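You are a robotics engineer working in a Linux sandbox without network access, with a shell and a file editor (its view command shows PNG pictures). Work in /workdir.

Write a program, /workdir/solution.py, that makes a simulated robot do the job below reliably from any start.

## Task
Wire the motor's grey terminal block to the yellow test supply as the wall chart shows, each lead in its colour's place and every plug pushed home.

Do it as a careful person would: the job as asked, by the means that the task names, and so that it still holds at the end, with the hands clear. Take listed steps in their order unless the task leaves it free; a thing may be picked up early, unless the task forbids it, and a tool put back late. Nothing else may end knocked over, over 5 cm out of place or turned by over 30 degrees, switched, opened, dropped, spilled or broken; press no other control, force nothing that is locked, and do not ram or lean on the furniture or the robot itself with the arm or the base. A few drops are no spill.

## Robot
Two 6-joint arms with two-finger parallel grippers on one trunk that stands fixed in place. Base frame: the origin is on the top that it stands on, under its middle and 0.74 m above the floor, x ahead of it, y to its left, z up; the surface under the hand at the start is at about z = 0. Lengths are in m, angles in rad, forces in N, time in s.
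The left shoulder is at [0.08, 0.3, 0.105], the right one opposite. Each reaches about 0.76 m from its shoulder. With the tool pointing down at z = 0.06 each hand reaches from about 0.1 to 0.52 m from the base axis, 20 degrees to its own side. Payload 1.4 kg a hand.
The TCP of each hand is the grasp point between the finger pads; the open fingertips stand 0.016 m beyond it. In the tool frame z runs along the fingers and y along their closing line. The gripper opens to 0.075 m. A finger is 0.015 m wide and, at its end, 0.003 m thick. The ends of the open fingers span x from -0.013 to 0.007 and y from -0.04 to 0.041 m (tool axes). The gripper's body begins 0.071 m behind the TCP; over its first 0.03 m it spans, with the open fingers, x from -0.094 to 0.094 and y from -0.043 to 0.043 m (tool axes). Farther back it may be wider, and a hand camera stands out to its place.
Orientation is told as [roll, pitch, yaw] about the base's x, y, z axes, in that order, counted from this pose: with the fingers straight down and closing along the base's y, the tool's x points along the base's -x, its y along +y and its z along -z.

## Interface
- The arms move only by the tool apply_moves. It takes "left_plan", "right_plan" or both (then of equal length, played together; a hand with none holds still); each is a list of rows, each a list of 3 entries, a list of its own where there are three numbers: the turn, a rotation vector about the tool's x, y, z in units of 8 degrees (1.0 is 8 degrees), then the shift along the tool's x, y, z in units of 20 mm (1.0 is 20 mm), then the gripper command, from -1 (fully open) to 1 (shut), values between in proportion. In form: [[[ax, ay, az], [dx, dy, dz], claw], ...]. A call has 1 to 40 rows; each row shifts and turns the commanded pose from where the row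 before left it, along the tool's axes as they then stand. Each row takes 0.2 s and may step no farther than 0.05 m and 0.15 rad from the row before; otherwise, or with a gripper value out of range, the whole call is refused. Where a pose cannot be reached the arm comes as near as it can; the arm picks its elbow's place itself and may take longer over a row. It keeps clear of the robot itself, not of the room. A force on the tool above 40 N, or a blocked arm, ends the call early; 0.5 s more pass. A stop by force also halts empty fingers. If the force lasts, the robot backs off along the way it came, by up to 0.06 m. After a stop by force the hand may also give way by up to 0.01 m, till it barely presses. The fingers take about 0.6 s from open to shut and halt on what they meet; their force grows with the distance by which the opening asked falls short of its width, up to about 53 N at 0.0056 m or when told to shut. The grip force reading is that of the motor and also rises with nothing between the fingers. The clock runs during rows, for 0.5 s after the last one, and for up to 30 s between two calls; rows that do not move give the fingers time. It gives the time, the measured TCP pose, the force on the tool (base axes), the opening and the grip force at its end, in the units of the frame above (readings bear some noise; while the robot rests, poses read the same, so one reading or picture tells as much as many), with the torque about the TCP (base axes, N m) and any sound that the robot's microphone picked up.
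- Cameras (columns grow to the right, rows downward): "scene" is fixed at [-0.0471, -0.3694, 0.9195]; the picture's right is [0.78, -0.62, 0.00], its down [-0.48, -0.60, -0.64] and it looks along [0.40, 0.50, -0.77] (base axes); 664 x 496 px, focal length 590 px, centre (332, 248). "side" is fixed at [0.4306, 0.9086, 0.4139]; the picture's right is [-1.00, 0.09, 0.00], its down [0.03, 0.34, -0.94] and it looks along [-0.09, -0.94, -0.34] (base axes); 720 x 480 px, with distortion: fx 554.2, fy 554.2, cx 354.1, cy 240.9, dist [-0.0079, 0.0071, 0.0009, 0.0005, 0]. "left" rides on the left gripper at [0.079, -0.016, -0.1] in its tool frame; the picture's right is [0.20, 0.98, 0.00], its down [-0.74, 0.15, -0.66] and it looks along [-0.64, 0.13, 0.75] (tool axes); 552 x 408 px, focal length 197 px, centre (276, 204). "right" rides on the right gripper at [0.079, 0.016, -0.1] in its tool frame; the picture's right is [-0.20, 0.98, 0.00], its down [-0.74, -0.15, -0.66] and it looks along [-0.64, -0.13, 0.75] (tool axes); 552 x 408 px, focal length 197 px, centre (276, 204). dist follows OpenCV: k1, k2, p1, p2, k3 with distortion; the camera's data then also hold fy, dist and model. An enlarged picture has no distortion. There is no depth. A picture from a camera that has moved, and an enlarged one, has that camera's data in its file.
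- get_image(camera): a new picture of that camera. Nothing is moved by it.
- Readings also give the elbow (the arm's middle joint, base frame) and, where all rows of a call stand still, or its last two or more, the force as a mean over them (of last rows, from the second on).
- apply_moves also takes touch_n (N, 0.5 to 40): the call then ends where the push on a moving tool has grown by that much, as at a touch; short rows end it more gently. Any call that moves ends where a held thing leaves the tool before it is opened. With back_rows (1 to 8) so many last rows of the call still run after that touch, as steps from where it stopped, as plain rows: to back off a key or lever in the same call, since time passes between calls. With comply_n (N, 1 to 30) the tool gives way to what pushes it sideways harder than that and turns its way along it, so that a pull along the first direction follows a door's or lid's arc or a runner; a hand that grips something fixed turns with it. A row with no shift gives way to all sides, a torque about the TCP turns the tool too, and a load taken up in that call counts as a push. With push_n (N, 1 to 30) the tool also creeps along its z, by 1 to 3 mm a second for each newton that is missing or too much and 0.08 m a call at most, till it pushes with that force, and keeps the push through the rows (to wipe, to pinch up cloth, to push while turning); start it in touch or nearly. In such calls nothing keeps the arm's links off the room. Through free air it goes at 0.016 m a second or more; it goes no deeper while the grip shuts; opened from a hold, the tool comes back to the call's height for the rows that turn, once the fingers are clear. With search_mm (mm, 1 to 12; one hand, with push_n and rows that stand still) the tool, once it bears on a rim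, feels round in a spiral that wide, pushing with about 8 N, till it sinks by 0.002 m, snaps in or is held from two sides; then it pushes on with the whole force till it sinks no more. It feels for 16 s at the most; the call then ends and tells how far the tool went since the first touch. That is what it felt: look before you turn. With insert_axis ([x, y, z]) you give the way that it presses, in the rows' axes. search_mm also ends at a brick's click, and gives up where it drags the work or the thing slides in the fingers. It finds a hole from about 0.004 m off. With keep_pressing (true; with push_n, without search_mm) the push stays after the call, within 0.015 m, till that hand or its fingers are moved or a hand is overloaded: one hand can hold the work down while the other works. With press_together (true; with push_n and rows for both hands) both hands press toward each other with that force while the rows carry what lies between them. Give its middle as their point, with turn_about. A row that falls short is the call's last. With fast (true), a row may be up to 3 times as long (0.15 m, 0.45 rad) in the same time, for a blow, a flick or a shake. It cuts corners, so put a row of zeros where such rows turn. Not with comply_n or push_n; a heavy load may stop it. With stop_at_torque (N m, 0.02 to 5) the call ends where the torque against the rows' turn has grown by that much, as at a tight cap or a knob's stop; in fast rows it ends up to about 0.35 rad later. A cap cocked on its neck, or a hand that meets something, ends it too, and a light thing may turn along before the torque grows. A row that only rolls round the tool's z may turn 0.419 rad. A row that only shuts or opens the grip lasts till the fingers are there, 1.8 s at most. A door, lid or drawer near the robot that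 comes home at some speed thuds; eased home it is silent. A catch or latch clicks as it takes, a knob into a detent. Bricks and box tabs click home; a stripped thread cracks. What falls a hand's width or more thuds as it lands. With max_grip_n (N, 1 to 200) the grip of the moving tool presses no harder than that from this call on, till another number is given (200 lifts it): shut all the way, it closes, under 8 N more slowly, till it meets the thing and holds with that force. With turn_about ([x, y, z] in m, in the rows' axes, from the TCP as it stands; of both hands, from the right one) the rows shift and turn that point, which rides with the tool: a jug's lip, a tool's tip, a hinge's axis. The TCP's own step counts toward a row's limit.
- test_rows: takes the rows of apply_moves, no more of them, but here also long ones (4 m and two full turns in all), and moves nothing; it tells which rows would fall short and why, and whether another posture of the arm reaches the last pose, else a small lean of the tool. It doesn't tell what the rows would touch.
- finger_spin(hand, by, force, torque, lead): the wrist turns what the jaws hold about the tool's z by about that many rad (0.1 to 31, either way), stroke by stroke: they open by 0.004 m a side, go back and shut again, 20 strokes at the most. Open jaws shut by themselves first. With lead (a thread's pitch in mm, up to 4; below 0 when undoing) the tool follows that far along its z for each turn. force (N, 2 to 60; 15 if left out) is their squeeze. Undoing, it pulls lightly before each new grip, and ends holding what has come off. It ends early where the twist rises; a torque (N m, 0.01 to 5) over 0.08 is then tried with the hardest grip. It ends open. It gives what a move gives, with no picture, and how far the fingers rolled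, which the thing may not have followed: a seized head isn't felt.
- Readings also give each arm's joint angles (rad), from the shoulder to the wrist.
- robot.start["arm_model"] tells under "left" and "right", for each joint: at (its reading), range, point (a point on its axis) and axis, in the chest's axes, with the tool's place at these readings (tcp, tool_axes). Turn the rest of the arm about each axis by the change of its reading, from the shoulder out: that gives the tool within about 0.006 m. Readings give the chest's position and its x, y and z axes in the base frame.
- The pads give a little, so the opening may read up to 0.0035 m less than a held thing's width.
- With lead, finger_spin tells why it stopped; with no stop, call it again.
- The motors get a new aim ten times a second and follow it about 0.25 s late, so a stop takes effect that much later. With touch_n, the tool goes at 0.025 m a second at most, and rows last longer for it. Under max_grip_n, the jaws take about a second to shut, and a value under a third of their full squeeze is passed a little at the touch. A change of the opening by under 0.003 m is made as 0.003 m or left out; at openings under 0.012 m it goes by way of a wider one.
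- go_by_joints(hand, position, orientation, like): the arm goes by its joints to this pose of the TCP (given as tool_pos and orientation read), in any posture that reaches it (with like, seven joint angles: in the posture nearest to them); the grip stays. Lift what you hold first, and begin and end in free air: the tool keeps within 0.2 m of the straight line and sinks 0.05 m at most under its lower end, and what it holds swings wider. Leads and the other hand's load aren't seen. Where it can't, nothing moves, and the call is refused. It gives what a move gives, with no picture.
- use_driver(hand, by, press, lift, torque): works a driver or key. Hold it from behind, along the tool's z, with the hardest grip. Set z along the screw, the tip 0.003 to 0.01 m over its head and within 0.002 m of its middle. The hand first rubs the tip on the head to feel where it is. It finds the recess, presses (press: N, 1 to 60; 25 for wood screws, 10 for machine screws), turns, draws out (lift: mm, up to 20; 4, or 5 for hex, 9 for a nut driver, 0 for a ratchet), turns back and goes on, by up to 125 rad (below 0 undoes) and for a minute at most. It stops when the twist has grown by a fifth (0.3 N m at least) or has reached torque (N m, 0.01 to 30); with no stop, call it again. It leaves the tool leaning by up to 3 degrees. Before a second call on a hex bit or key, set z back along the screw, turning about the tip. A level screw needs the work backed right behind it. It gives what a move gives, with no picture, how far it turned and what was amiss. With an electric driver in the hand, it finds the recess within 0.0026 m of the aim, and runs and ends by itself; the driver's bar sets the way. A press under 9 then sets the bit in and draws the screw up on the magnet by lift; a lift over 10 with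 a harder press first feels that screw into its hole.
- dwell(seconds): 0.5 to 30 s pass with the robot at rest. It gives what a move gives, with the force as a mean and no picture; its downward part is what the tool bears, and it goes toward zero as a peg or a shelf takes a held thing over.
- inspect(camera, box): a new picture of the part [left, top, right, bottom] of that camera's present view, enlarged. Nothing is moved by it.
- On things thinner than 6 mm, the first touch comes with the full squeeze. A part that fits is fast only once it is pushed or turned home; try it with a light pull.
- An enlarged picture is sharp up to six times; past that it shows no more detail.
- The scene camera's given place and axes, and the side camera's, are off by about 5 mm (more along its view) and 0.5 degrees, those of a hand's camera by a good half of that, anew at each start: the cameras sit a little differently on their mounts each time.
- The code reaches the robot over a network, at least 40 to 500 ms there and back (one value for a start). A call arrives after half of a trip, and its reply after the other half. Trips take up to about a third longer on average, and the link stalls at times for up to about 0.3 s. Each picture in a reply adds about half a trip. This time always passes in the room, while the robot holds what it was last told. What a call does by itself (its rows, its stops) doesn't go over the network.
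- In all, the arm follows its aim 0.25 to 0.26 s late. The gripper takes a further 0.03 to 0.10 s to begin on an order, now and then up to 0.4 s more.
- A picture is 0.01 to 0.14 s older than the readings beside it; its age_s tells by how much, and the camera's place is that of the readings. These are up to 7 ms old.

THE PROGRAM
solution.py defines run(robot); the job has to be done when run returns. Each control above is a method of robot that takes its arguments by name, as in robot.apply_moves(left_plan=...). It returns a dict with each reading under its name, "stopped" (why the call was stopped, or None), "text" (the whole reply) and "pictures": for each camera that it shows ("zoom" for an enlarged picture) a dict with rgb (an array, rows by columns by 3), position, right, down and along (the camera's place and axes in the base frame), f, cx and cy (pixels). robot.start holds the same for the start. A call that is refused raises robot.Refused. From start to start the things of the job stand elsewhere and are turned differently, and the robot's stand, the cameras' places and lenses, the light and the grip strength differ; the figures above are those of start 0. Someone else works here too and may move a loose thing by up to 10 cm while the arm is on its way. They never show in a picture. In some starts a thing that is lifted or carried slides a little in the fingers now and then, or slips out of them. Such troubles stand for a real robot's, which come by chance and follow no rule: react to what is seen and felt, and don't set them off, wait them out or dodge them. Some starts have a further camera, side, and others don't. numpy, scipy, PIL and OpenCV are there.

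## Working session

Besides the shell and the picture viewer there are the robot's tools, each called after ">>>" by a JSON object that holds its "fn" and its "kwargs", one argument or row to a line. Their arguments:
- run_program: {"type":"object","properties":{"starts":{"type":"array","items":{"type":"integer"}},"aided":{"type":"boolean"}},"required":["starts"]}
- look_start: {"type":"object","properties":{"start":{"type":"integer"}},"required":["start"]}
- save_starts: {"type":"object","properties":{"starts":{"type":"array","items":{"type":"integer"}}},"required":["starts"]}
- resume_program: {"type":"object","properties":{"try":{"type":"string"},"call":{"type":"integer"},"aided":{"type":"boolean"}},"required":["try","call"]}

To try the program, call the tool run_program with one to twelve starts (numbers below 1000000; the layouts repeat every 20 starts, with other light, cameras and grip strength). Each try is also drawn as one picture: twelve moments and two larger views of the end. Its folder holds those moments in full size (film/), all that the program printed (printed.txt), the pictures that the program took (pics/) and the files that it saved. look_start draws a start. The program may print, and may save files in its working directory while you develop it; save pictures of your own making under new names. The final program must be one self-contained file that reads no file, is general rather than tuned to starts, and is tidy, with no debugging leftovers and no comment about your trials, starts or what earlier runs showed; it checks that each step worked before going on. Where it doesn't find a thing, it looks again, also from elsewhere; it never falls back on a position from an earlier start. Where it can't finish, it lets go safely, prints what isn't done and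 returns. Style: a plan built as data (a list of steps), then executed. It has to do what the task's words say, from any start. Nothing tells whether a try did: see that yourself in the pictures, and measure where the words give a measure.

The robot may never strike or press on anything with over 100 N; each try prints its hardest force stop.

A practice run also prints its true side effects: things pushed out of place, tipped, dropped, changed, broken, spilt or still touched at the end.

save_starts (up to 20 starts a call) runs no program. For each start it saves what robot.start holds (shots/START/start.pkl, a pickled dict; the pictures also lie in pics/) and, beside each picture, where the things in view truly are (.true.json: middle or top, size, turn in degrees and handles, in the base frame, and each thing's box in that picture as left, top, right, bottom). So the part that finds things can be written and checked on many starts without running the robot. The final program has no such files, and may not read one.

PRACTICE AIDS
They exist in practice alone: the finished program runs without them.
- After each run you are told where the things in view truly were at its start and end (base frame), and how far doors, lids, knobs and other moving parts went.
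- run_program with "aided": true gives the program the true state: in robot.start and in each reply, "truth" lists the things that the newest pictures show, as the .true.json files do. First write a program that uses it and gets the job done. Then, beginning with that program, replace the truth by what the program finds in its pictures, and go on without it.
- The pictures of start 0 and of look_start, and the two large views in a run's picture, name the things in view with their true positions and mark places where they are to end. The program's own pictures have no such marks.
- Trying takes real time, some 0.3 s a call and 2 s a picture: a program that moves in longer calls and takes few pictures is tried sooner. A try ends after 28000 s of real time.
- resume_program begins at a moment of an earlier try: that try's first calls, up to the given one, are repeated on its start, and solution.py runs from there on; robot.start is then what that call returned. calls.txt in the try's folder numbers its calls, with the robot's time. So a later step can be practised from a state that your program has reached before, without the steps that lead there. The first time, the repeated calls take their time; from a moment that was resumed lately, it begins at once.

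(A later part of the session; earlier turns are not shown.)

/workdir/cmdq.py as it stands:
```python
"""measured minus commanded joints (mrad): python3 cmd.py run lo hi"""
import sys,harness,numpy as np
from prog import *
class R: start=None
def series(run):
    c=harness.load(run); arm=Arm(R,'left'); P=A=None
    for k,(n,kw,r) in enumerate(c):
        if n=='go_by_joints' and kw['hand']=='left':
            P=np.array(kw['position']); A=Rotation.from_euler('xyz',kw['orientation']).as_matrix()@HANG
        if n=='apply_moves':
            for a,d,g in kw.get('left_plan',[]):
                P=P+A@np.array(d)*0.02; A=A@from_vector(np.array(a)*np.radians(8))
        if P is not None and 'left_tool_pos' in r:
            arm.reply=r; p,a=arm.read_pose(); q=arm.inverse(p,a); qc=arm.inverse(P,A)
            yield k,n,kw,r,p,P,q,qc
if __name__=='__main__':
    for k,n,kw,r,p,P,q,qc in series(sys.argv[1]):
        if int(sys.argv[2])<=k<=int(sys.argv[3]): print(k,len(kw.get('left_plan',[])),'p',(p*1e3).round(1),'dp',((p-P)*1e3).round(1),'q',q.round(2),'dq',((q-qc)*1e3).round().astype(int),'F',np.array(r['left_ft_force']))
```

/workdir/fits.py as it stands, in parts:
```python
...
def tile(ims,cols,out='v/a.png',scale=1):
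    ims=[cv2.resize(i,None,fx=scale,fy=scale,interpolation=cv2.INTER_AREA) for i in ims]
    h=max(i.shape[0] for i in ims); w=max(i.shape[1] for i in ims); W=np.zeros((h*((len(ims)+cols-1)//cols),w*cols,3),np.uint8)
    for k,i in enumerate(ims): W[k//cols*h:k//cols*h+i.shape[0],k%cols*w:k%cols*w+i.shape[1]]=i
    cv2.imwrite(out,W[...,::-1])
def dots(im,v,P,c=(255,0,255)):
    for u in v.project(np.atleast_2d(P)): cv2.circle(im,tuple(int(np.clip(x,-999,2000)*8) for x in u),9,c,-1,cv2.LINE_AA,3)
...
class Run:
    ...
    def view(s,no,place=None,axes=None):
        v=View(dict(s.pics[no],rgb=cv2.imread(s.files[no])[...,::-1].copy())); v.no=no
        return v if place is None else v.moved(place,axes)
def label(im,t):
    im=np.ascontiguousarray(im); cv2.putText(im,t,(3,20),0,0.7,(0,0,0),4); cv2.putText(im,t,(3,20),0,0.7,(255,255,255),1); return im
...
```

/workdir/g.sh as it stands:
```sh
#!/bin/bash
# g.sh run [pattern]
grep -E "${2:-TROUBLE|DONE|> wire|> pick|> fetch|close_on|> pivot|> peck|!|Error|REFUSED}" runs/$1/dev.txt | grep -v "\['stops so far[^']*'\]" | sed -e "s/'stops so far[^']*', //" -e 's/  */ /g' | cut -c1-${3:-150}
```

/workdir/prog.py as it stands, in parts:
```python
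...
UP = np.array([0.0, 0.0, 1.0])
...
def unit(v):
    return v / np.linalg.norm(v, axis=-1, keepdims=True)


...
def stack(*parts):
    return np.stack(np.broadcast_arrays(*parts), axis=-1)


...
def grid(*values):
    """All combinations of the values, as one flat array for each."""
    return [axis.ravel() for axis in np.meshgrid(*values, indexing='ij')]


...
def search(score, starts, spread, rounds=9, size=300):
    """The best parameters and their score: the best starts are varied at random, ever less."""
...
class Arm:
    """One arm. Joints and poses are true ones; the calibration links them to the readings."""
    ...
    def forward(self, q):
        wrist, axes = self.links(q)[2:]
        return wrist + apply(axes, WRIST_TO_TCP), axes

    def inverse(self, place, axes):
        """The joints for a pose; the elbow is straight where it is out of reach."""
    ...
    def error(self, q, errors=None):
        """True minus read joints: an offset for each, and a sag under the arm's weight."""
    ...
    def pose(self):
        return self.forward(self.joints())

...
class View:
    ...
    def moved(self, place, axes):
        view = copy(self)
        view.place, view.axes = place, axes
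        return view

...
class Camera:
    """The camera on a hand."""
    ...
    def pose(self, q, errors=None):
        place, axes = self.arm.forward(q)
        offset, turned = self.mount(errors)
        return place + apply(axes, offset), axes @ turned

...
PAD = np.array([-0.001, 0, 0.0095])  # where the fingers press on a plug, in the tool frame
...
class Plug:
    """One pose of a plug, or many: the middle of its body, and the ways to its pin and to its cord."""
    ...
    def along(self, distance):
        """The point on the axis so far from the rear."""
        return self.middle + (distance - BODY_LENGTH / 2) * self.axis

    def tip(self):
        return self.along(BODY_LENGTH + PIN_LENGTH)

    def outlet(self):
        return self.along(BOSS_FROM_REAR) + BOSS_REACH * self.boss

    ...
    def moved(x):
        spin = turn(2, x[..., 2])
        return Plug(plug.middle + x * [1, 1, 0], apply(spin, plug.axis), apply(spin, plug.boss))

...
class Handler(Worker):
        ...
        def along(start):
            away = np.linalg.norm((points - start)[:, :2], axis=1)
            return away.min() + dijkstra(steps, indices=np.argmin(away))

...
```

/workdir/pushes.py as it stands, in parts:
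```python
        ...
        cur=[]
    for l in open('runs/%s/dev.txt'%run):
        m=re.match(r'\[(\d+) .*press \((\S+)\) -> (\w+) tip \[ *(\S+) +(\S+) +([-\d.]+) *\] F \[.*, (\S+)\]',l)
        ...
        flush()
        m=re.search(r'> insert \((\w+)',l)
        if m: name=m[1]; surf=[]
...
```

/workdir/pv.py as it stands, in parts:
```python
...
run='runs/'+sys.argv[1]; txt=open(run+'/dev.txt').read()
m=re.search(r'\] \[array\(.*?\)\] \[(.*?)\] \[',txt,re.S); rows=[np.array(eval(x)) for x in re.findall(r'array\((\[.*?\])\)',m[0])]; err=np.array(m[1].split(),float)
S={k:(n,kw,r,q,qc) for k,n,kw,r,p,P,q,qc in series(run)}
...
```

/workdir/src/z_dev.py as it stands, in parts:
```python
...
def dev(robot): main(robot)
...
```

View /workdir/v/a.png

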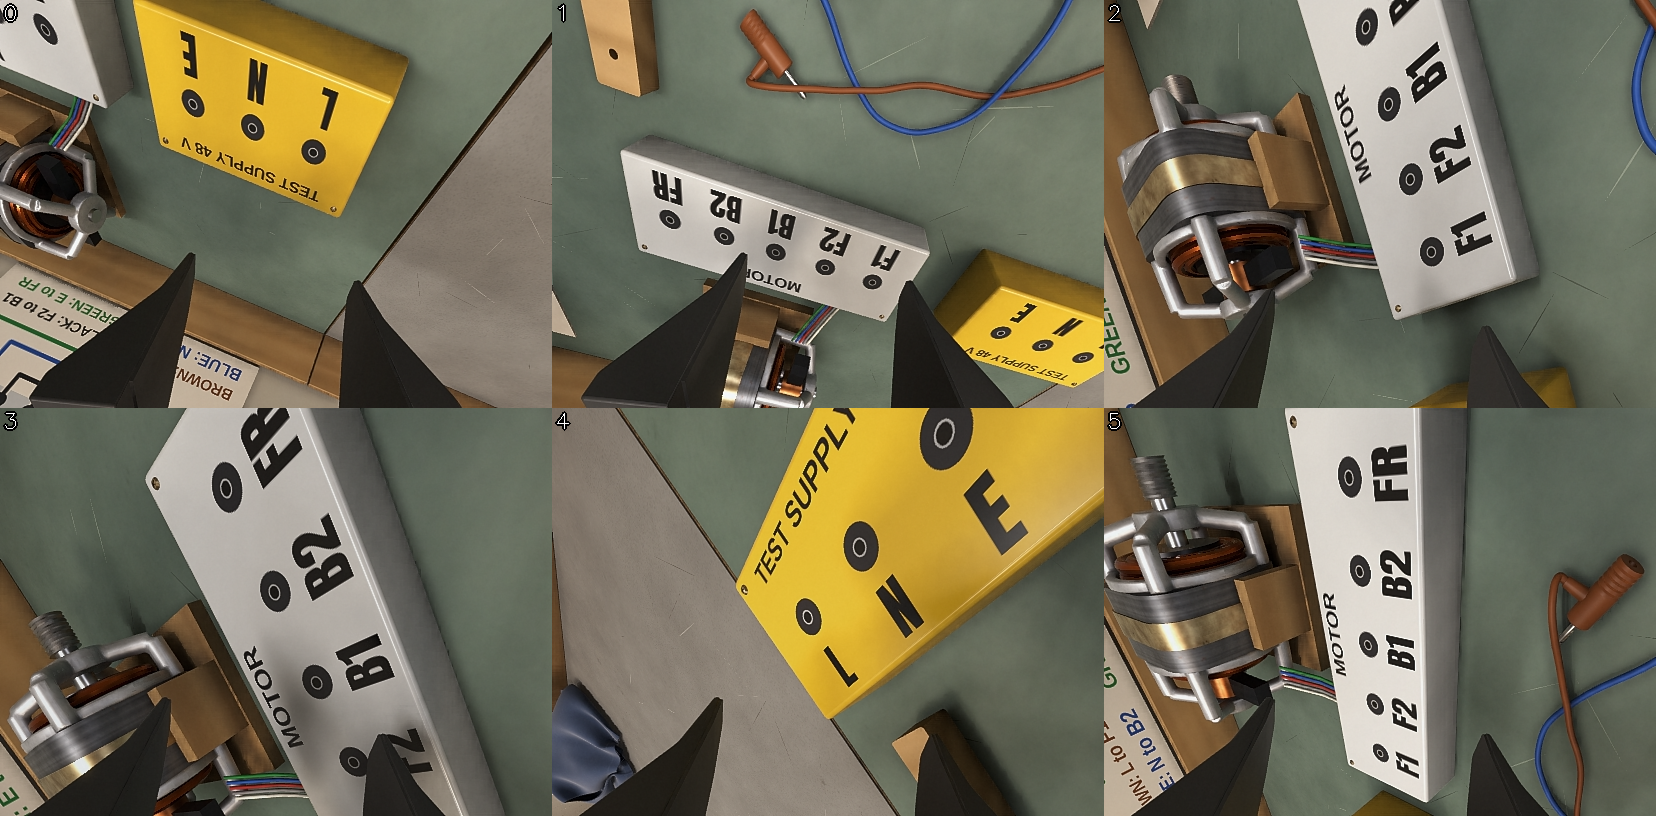

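```bash
cd /workdir && cat > tilts.py <<'E'
import sys,re,pickle,numpy as np,harness
from cmdq import *
np.set_printoptions(precision=1,suppress=True,linewidth=170)
def calib(run):
    txt=open(run+'/dev.txt').read()
    m=re.search(r'\] \[array\(.*?\)\] \[(.*?)\] \[(.*?)\]',txt,re.S); rows=[np.array(eval(x)) for x in re.findall(r'array\((\[.*?\])\)',m[0])]
    return rows,np.array(m[1].split(),float),np.array(m[2].split(),float)
if __name__=='__main__':
  for run in sys.argv[1:]:
    run='runs/'+run; rows,err,_=calib(run); arm=Arm(R,'left'); arm.errors=err
    S={k:q for k,n,kw,r,p,P,q,qc in series(run)}; cur=[]
    for l in open(run+'/dev.txt'):
        m=re.match(r'\[(\d+) .*press \((\S+)\) -> (\w+) tip \[ *(\S+) +(\S+) +([-\d.]+) *\] F \[(.*)\]',l)
        if m: cur.append((int(m[1]),float(m[2]),float(m[6]),m[3]=='True',eval(m[7]))); continue
        if 'heard' in l: continue
        if cur and min(c[2] for c in cur)<-9 and len(cur)>5:
            def T(k):
                q=S[k]; pl,ax=arm.forward(q+arm.error(q)); a=ax@axis; y=ax[:,1]*[1,1,0]; y=unit(y); x=np.cross(y,-UP)
                return np.degrees([a@x,a@y])
            snap=[c for c in cur if c[3]]; i=min(2,max(0,cur.index(snap[0])-1)) if snap else 2
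            print(run[-2:],'%-2s'%name,'a%2.0f skew %4.1f'%(np.degrees(np.arctan2(axis[0],axis[2])),np.degrees(axis[1])),'snap %4s'%(snap[0][1] if snap else '--'),'land',T(cur[0][0]-2),'8N',T(cur[0][0]),'16N',T(cur[i][0]),'z%.0f'%cur[i][2],'rest',T(cur[-1][0]))
        cur=[]
        m=re.search(r'> insert \((\w+)',l)
        if m: name=m[1]
        m=re.search(r'Held\(a\S+ rear\[(.*?)\] tip\[(.*?)\]',l)
        if m: axis=unit(np.array(m[2].split(),float)-np.array(m[1].split(),float))
E
python3 tilts.py 021_start3{0,1,2,3,4,5} | sort -k7,7
cat > land.py <<'E'
"""landing pictures of all pecks: python3 land.py run[,run] [lo hi]"""
import sys,re
from fits import *
ims=[]; lo,hi=(int(sys.argv[2]),int(sys.argv[3])) if len(sys.argv)>2 else (0,9999)
for run in sys.argv[1].split(','):
    R=Run('runs/'+run); L=open('runs/'+run+'/dev.txt').read().split('\n')
    for i,l in enumerate(L):
        m=re.match(r'\[(\d+) t\d+ p(\d+)\] +press \(8\).*tip \[ *(\S+) +(\S+) +([-\d.]+)',l)
        if m and lo<=int(m[2])-1<=hi:
            z=re.search(r'nod.* (\S+) *\]',L[i-1]); z=float(z[1])-5 if z else 0
            v=R.view(int(m[2])-1); ims.append(label(v.rgb[84:324,156:396].copy(),'%d %.1f %s'%(v.no,z,m[5])))
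n=len(ims); sc=min(1,(1800*1100/(n*240*240))**.5); tile(ims,int(1800/(240*sc)),scale=sc)
E
python3 land.py 021_start34
```

```text
30 N  a19 skew -0.1 snap   -- land [-1.4  0.3] 8N [-1.2  0.5] 16N [-1.2  0.3] z-18 rest [-1.9 -0.1]
31 F1 a21 skew -0.4 snap   -- land [-1.5  0.2] 8N [-1.4  0. ] 16N [-1.2  0.3] z-15 rest [-1.6  0.9]
31 N  a29 skew -0.2 snap   -- land [-1.2  0. ] 8N [-0.5 -0. ] 16N [-0.2 -0. ] z-18 rest [-1.6 -0.1]
32 FR a33 skew -0.4 snap   -- land [-3.  -0.7] 8N [-2.5 -1. ] 16N [-2.5 -1.1] z-17 rest [-3.6 -0.4]
33 E  a16 skew -0.1 snap   -- land [-2.2  0.7] 8N [-2.1  1. ] 16N [-2.1  0.6] z-16 rest [-2.5  0.3]
30 B1 a14 skew  0.2 snap 16.0 land [-1.3 -0.9] 8N [-1.2 -1. ] 16N [-0.6 -1.3] z-18 rest [-1.8 -0.9]
30 F2 a26 skew -0.4 snap 16.0 land [-0.6 -0.8] 8N [ 0. -1.] 16N [ 0.6 -1.4] z-18 rest [-0.6 -0.6]
31 L  a32 skew -0.1 snap 16.0 land [-0.5 -0. ] 8N [ 0.3 -0.2] 16N [ 0.8 -0.4] z-17 rest [-0.4  0.4]
32 FR a35 skew  0.1 snap 16.0 land [-0.8 -0.2] 8N [-0.3 -0.3] 16N [ 0.4 -0.8] z-17 rest [-0.9  0.2]
33 F2 a15 skew -0.5 snap 16.0 land [-0.  -0.4] 8N [ 0.4 -0.8] 16N [ 0.7 -1.3] z-17 rest [ 0.2 -0.2]
35 F1 a19 skew  0.0 snap 16.0 land [ 0.2 -0.2] 8N [ 0.1 -0.8] 16N [ 0.2 -1. ] z-16 rest [-0.1 -0. ]
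35 FR a11 skew -0.6 snap 16.0 land [ 0.5 -0.2] 8N [ 0.8 -0.2] 16N [ 1.4 -0.4] z-16 rest [ 0.5 -0.3]
30 E  a21 skew  1.2 snap 17.0 land [-0.8 -0.9] 8N [-0.7 -1.4] 16N [-0.6 -1.5] z-18 rest [-1.1 -0.8]
31 E  a25 skew -0.2 snap 17.0 land [-0.1  0.7] 8N [0.5 1.1] 16N [0.7 1.1] z-18 rest [-0.1  0.5]
31 F1 a12 skew -0.2 snap 17.0 land [-0.6  0.5] 8N [-0.4  1.1] 16N [-0.4  1.1] z-18 rest [-0.6  0.4]
32 B1 a13 skew -0.5 snap 17.0 land [ 1.2 -1.8] 8N [ 1.6 -2.1] 16N [ 1.7 -2.3] z-21 rest [ 1.2 -1.8]
32 B2 a28 skew -0.2 snap 17.0 land [ 0.1 -0.1] 8N [0.4 0.2] 16N [0.8 0.3] z-20 rest [-0.3 -0.1]
32 N  a18 skew -0.1 snap 17.0 land [1.2 0.6] 8N [1.3 0.8] 16N [1.6 1.1] z-19 rest [1.  0.6]
33 E  a20 skew -0.7 snap 17.0 land [ 0.1 -0.5] 8N [ 0.2 -0.5] 16N [ 0.4 -1. ] z-18 rest [-0.1 -0.2]
34 N  a12 skew -0.4 snap 17.0 land [-0.9 -0.8] 8N [-0.7 -1.2] 16N [-0.7 -1.3] z-18 rest [-0.8 -0.8]
30 F1 a11 skew -0.4 snap 20.0 land [-0.4 -0.2] 8N [-0.2 -0.5] 16N [-0.4 -0.3] z-22 rest [-0.4  0. ]
31 N  a15 skew -0.2 snap 20.0 land [ 1.8 -1.9] 8N [ 2.7 -2.1] 16N [ 2.6 -2. ] z-18 rest [ 2.1 -1.8]
32 E  a17 skew -0.2 snap 20.0 land [-1.8  0.1] 8N [-1.8  0.5] 16N [-1.7  0.6] z-18 rest [-2.1  0.2]
34 L  a17 skew -0.2 snap 20.0 land [-0.7 -0.7] 8N [-0.2 -1.2] 16N [-0.2 -1.3] z-18 rest [-0.5 -0.6]
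35 N  a15 skew -0.5 snap 20.0 land [-1.9  0.8] 8N [-1.8  1.2] 16N [-1.6  1.3] z-20 rest [-2.   0.7]
32 L  a17 skew -0.2 snap 24.0 land [-1.   0.9] 8N [-1.1  1.4] 16N [-1.   1.3] z-18 rest [-1.   0.7]
33 L  a22 skew -0.4 snap 24.0 land [-0.9  0.8] 8N [-0.4  1. ] 16N [-0.2  0.7] z-17 rest [-0.8  0.5]
32 F1 a19 skew -0.4 snap 27.0 land [-1.6 -0. ] 8N [-1.1 -0.6] 16N [-1.  -0.5] z-20 rest [-1.7  0.3]
34 B2 a36 skew -0.8 snap 27.0 land [-0.1  1. ] 8N [0.4 1.3] 16N [0.7 1.6] z-15 rest [-0.1  0.7]
34 E  a20 skew -0.1 snap 27.0 land [-0.7  1. ] 8N [-0.2  1.3] 16N [-0.   1.1] z-17 rest [-0.5  0.7]
34 F1 a22 skew  0.2 snap 27.0 land [-0.4  0.2] 8N [-0.1  0.8] 16N [0.1 0.5] z-17 rest [-0.5 -0. ]
35 E  a19 skew -0.7 snap 27.0 land [-1.4 -0.6] 8N [-0.7 -0.5] 16N [-0.5 -0.7] z-20 rest [-1.1 -1.2]
34 B1 a15 skew -0.5 snap 30.0 land [-0.1  0. ] 8N [0.3 0.1] 16N [ 0.4 -0.2] z-18 rest [-0.7 -0. ]
31 FR a22 skew -0.1 snap 32.0 land [-0.7  1.7] 8N [-0.4  2.2] 16N [-0.2  2.2] z-15 rest [-0.3  1.7]
33 B1 a23 skew -0.4 snap 32.0 land [-0.7 -0.1] 8N [-0.5 -0. ] 16N [-0.2  0.1] z-16 rest [-0.5 -0.7]
30 L  a 8 skew  0.0 snap 16.0 land [-0.6  0.2] 8N [-0.6  0.9] 16N [-0.6  1.1] z-16 rest [-0.5  0.1]
```

View /workdir/v/a.png

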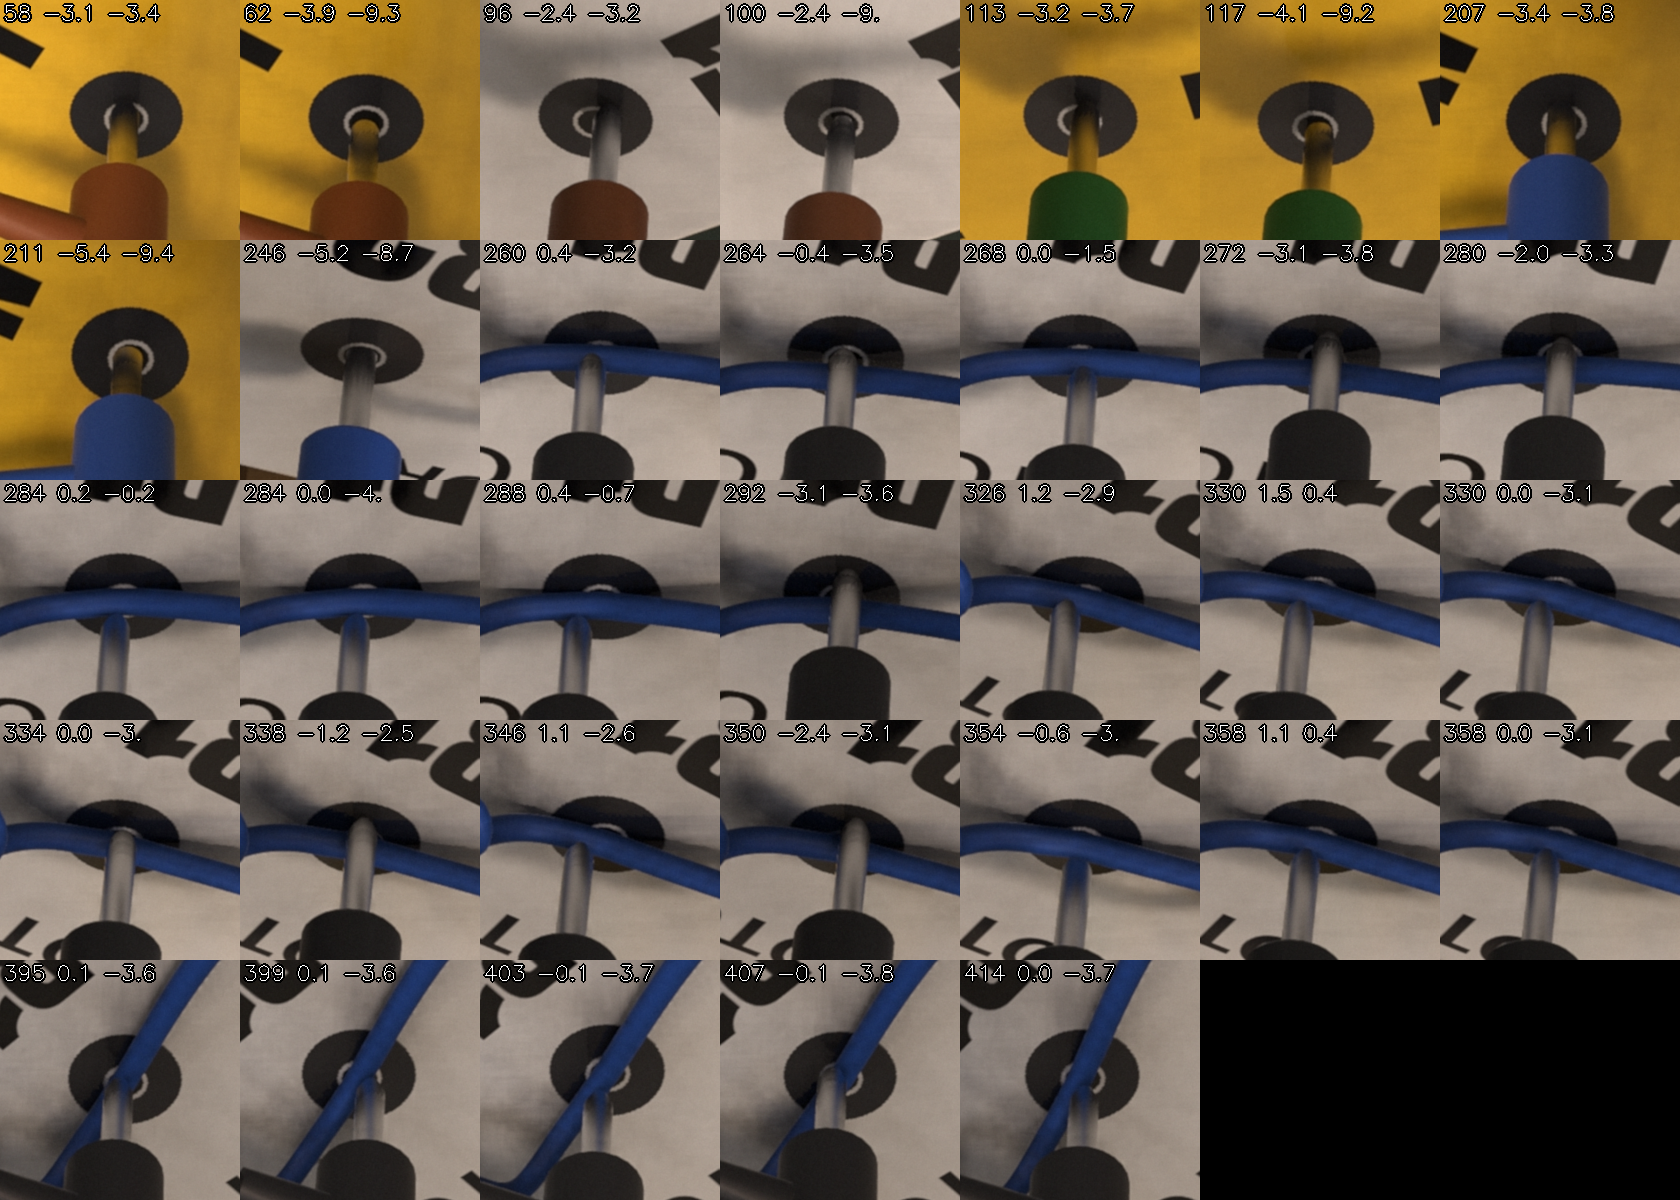

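```bash
cd /workdir && ./g.sh 021_start33 "plan_pivot|held back" | tail -16; python3 cmdq.py runs/021_start33 986 993 | cut -c1-170; ls runs/021_start33/film; cat > bias.py <<'E'
import sys,re,numpy as np
out=[]
for run in sys.argv[1:]:
    L=open('runs/%s/dev.txt'%run).read().split('\n')
    for i,l in enumerate(L):
        m=re.search(r'press \(8\).*tip \[ *(\S+) +(\S+) +([-\d.]+)',l)
        if m and 'nod' in L[i-1]:
            zs=[float(x[1]) for x in (re.search(r'press .*tip \[ *\S+ +\S+ +([-\d.]+)',y) for y in L[i:i+3]) if x]
            if len(zs)==3 and zs[0]>-6.5 and min(zs)<-9: print(run,'late entry',zs)
    for l in L:
        m=re.search(r'peck -> \(True \[(.*?)\]',l)
        if m: out.append(np.hypot(*np.array(m[1].split(),float)[:2])*1e3)
print(np.sort(out).round(1))
E
python3 bias.py 021_start3{0,1,2,3,4,5}
```

```text
[588 t774 p176] plan_pivot at [ 0.28 -0. ] in [-0. 1.]
[726 t952 p213] plan_pivot at [0.24 0.03] in [ 0. -1.]
[990 t1343 p299] plan_pivot at [ 0.33 -0. ] in [-0. 1.]
[991 t1348 p299] TROUBLE in pivot the hand is held back
[1050 t1436 p323] plan_pivot at [ 0.26 -0. ] in [-0. 1.]
[1051 t1439 p323] TROUBLE in pivot the hand is held back
[1104 t1515 p344] plan_pivot at [ 0.28 -0. ] in [-0. 1.]
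[1105 t1519 p344] TROUBLE in pivot the hand is held back
[1166 t1607 p368] plan_pivot at [ 0.26 -0. ] in [-0. 1.]
[1167 t1610 p368] TROUBLE in pivot the hand is held back
[1228 t1700 p392] plan_pivot at [ 0.26 -0. ] in [-0. 1.]
[1229 t1704 p392] TROUBLE in pivot the hand is held back
[1289 t1792 p416] plan_pivot at [ 0.26 -0. ] in [-0. 1.]
[1290 t1795 p416] TROUBLE in pivot the hand is held back
[1320 t1840 p421] plan_pivot at [ 0.21 -0. ] in [-0. 1.]
[1443 t1998 p455] plan_pivot at [0.25 0.42] in [-0. 1.]
986 4 p [331.9 137.3  16.8] dp [ 0.9 -0.7  6.3] q [-0.51  0.29  1.91  0.82  0.05  0.44] dq [ -1  -9 -16  21   1   0] F [-0.8 -0.3  4.5]
987 2 p [332.5 135.7  16.7] dp [ 1.5 -2.3  6.2] q [-0.51  0.29  1.91  0.82  0.05  0.44] dq [ -2  -8 -16  16  -3   1] F [ 1.6 -1.2  4.8]
988 2 p [332.5 135.7  16.6] dp [ 1.5 -2.3  6.1] q [-0.51  0.29  1.91  0.81  0.05  0.44] dq [ -2  -8 -16  15  -3   1] F [ 0.6 -0.8  3.3]
989 6 p [331.3 137.4 102.2] dp [ 0.1  0.5 -7. ] q [-0.5   0.21  1.67  1.14  0.04  0.44] dq [ 3 16  9 -9 -3 -2] F [-2.9  1.3 -2.3]
991 16 p [349.    8.3  83.7] dp [ 20.5  45.6 -26.2] q [-0.66  0.15  1.95  0.43 -0.5  -0.67] dq [ 54   5   9 107 166  -6] F [ 1.9 10.1 -0.3]
992 5 p [350.9  23.2 119.6] dp [  3.8  13.9 -19.5] q [-0.65  0.11  1.82  0.64 -0.44 -0.67] dq [11 22 20 16 56 -4] F [ 1.5  1.4 -3.2]
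993 9 p [256.7 121.3  84.1] dp [ 2.6 -4.8 -1.2] q [-0.81  0.11  1.87  1.15 -0.03 -0.59] dq [  3  12 -10 -10 -15  -7] F [ 1.8 -1.1  0.4]
00_0s.png
01_53s.png
02_111s.png
03_199s.png
04_310s.png
05_488s.png
06_708s.png
07_881s.png
08_1089s.png
09_1413s.png
10_1743s.png
11_2082s.png
021_start32 late entry [-5.7, -16.6, -19.5]
021_start34 late entry [-3.7, -16.1, -17.8]
[]
```

View /workdir/runs/021_start33/film.png

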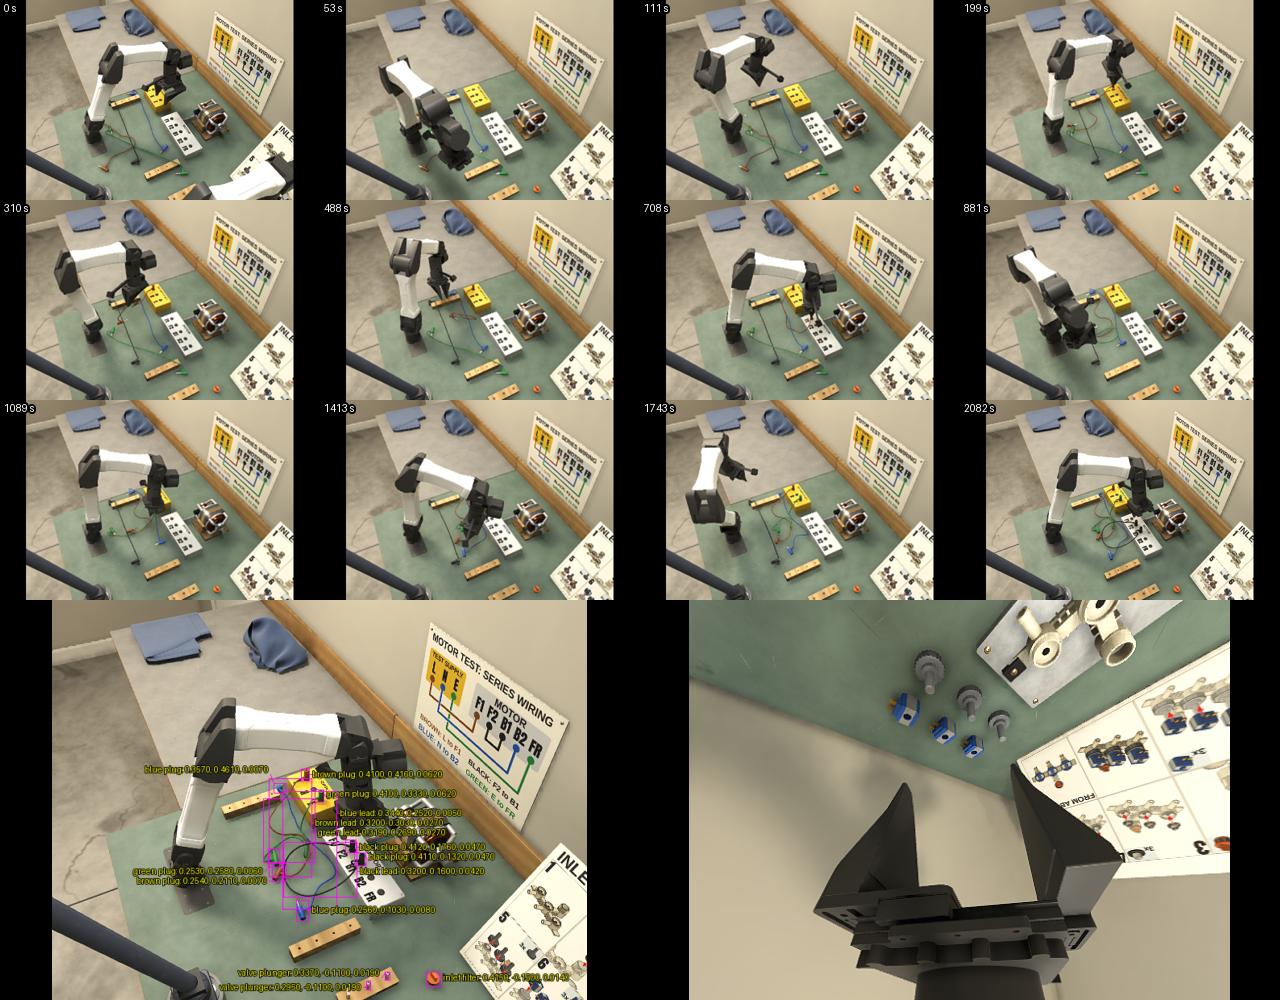

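```bash
cd /workdir && cat > nog.py <<'E'
"""last views of examines that ended in fetch"""
import sys,re
from fits import *
ims=[]
for run in sys.argv[1:]:
    R=Run('runs/'+run); L=open('runs/'+run+'/dev.txt').read().split('\n'); cand=[]
    for i,l in enumerate(L):
        m=re.search(r'p(\d+)\] +examine +-> Find\((Plug\(.*?\)) (\S+)',l)
        if m: cand.append((int(m[1])-1,m[2],m[3]))
        if '> wire' in l: cand=[]
        if '> fetch' in l and 'Plug' in l:
            no,_,g=[c for c in cand if c[1] in l][-1]
            f=[f for f in R.fits if f[0]=='fit_plug' and f[1][-1][0]==no][0]
            v=max((R.view(*x) for x in f[1]),key=lambda v:unit(v.place-f[2][0])[2]); p=Plug(*f[2]); im=v.rgb.copy(); dots(im,v,[p.along(0),p.tip(),p.outlet()])
            ims.append(label(im[44:364,116:436],'%s %d %s'%(run[-2:],v.no,g[:5])))
n=len(ims); sc=min(1,(1800*1100/(n*320*320))**.5); tile(ims,int(1800/(320*sc)),scale=sc)
E
python3 nog.py 021_start3{0,1,2,3,4,5}
```

```text
(no output)
```

View /workdir/v/a.png

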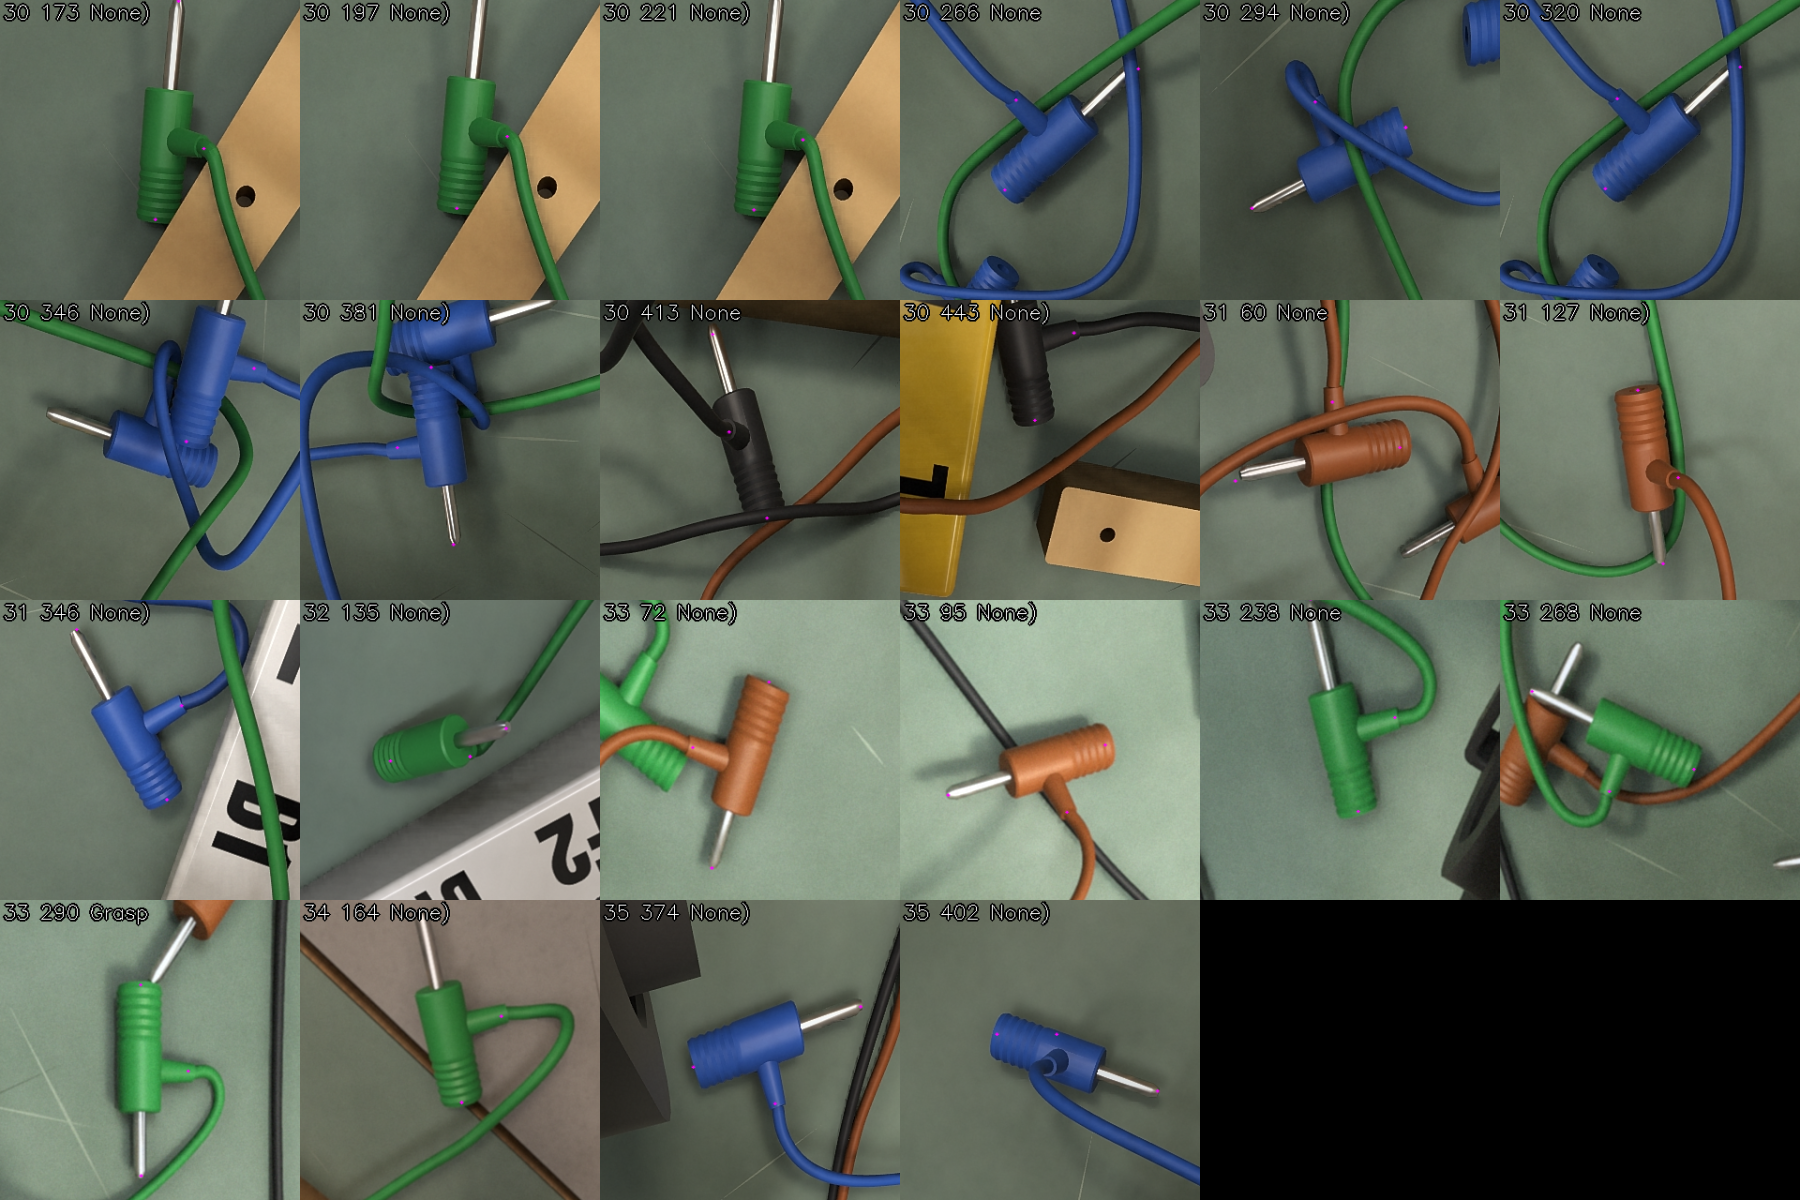

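```bash
cd /workdir && cat > pinch.py <<'E'
"""cord pinches: the last plan_pinch views with the fingers' ends drawn"""
import sys,re
from fits import *
from tilts import calib,series,R as RR
np.set_printoptions(precision=1,suppress=True,linewidth=170)
ims=[]
for run in sys.argv[2:]:
    R=Run('runs/'+run); L=open('runs/'+run+'/dev.txt').read().split('\n'); rows,err,cam=calib('runs/'+run)
    class Rb: start=R.calls[0][2]
    arm=Arm(Rb,'left'); arm.errors=err; C=Camera(arm); C.errors=cam
    S={k:(q,r) for k,n,kw,r,p,P,q,qc in series('runs/'+run)}
    def view(no):
        v=R.view(no); axes=v.axes@C.nominal[1].T; rd=arm.inverse(v.place-axes@C.nominal[0],axes); return v.moved(*C.pose(rd+arm.error(rd)))
    for i,l in enumerate(L):
        m=re.match(r'\[(\d+) t\d+ p(\d+)\] +close_on \(\[(.*)\]\) -> (\S+)',l)
        if m and float(m[4])<.006 and any('plan_pinch' in x for x in L[i-8:i]):
            k,no,w=int(m[1]),int(m[2])-1,float(m[4])*1e3; qg=np.array(m[3].split(),float); pl,ax=arm.forward(qg); goal=pl+ax@PAD
            q,r=S[k-1]; pl,ax=arm.forward(q+arm.error(q)); pad=pl+ax@PAD; low=(pl+np.array([[-.005,0,.016],[.007,0,.016]])@ax.T)[:,2].min()
            print(run[-2:],k,no,'w%.1f'%w,'goal',goal*1e3,'off',(pad-goal)*1e3,'low %.1f'%(low*1e3),'F',r['left_ft_force'],'z',ax[:,2].round(2))
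            if w<float(sys.argv[1]):
              for n in (no-2,no-1,no):
                v=view(n); im=v.rgb.copy(); dots(im,v,pl+stack(*grid((-.005,.001,.007),(-.01,.01),.016))@ax.T); dots(im,v,pad,(255,255,0)); ims.append(label(im[54:354,126:426],'%s %d w%.1f'%(run[-2:],n,w)))
n=len(ims); tile(ims,9,scale=.67)
E
python3 pinch.py 1.5 021_start3{0,1,2,3,4,5}
```

```text
30 586 176 w0.0 goal [248.9 -49.6  58.8] off [-1.4  0.7 -1.9] low 50.3 F [0.6, 0.9, -0.3] z [ 0.  0. -1.]
30 641 200 w0.0 goal [251.2 -34.2  59.8] off [ 0.4 -1.9  1.3] low 54.5 F [1.1, -1.1, 1.2] z [ 0. -0. -1.]
30 703 227 w2.0 goal [257.6 -59.   29.2] off [-0.  -1.6  0.4] low 23.0 F [0.9, -3.3, 1.3] z [ 0. -0. -1.]
30 875 272 w0.0 goal [219.8 135.8  50.4] off [-1.1  1.8 -0.3] low 43.6 F [-0.7, -1.1, 2.5] z [-0.  0. -1.]
30 937 299 w0.0 goal [216.9 133.   49.6] off [-1.1 -0.5 -1.7] low 41.4 F [-0.4, -0.5, 1.3] z [-0.  0. -1.]
30 1001 326 w2.2 goal [230.3 212.4   6.5] off [ 0.4 -0.3 -0.5] low -0.5 F [0.3, -0.5, 10.2] z [-0.  0. -1.]
30 1068 353 w2.6 goal [124.6 150.2  51.9] off [-0.6  0.4 -1. ] low 44.3 F [0.2, -0.2, 0.9] z [-0.  0. -1.]
30 1150 387 w2.2 goal [179.2  46.3  62.6] off [ 0.4 -1.6  0.9] low 56.0 F [0.1, -0.1, 2.6] z [-0.1 -0.1 -1. ]
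30 1231 420 w0.0 goal [223.9 267.1  60.3] off [-0.2 -0.4 -1.2] low 52.6 F [0.9, 0.4, 1.4] z [-0.  0. -1.]
30 1295 447 w2.6 goal [248.  260.5  12.1] off [-1.3  0.7  0.8] low 7.9 F [1.2, -3.9, 1.9] z [-0.3  0.6 -0.8]
31 153 71 w2.7 goal [ 75.9 461.6   9.5] off [-1.2 -0.6  1. ] low 4.3 F [-3.6, 0.6, 10.0] z [ 0.3 -0.1 -0.9]
31 349 130 w2.4 goal [208.  494.7  45.6] off [0.8 0.3 0.1] low 39.2 F [0.1, 0.8, 0.9] z [-0. -0. -1.]
31 1252 349 w0.0 goal [355.5 352.9  38.6] off [-1.4 -0.4 -0.6] low 30.5 F [0.2, 0.5, 1.8] z [ 0.1  0.1 -1. ]
31 1299 368 w0.9 goal [309.9 372.4   7.5] off [-0.2  0.7 -1.9] low -2.0 F [-0.1, -0.9, 7.9] z [ 0.1 -0.1 -1. ]
32 497 140 w2.5 goal [315.7 135.6   8.1] off [-0.2 -0.3 -0.6] low 1.1 F [-2.4, -1.4, 7.5] z [ 0.2  0.  -1. ]
32 1071 294 w2.4 goal [278.8  93.7   6.5] off [-0.3  0.3 -0.7] low -0.7 F [-0.4, -0.3, 6.3] z [-0. -0. -1.]
32 1360 372 w0.6 goal [299.7 122.3   6.5] off [-0.1 -0.8 -0.9] low -0.9 F [-0.7, -0.3, 6.7] z [ 0. -0. -1.]
33 220 77 w1.2 goal [233.9 278.7   7.3] off [-0.1  0.2 -0.8] low -0.8 F [0.8, 0.1, 6.6] z [-0.2 -0.1 -1. ]
33 291 105 w2.5 goal [240.  297.3  39.4] off [-1.4  0.  -1.2] low 31.6 F [0.8, 0.5, 2.2] z [-0.  0. -1.]
33 846 249 w2.8 goal [239.4 236.3   9.2] off [-2.  -0.   0.2] low 2.0 F [0.1, 1.7, 6.8] z [-0.4 -0.2 -0.9]
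33 907 271 w2.8 goal [255.6 237.4  14.4] off [-1.4 -1.1 -0.8] low 7.2 F [-0.2, 0.5, 1.5] z [ 0.1 -0.2 -1. ]
33 963 293 w2.8 goal [262.1 271.8   8.4] off [-0.6 -0.6 -2. ] low -2.0 F [-1.4, 0.4, 9.1] z [ 0.2  0.1 -1. ]
34 506 167 w2.5 goal [281.3 376.3  24.1] off [-1.3 -0.1 -1.9] low 15.3 F [0.1, -0.4, 1.5] z [ 0.   0.1 -1. ]
35 1348 379 w2.6 goal [220.8 239.9   7.4] off [ 0.1  0.1 -1.7] low -0.9 F [-0.2, 1.0, 9.9] z [-0.  0. -1.]
35 1410 405 w2.6 goal [308.  289.1  49.4] off [-0.6  0.4 -0.8] low 42.2 F [0.4, 0.2, 1.1] z [-0. -0. -1.]
```

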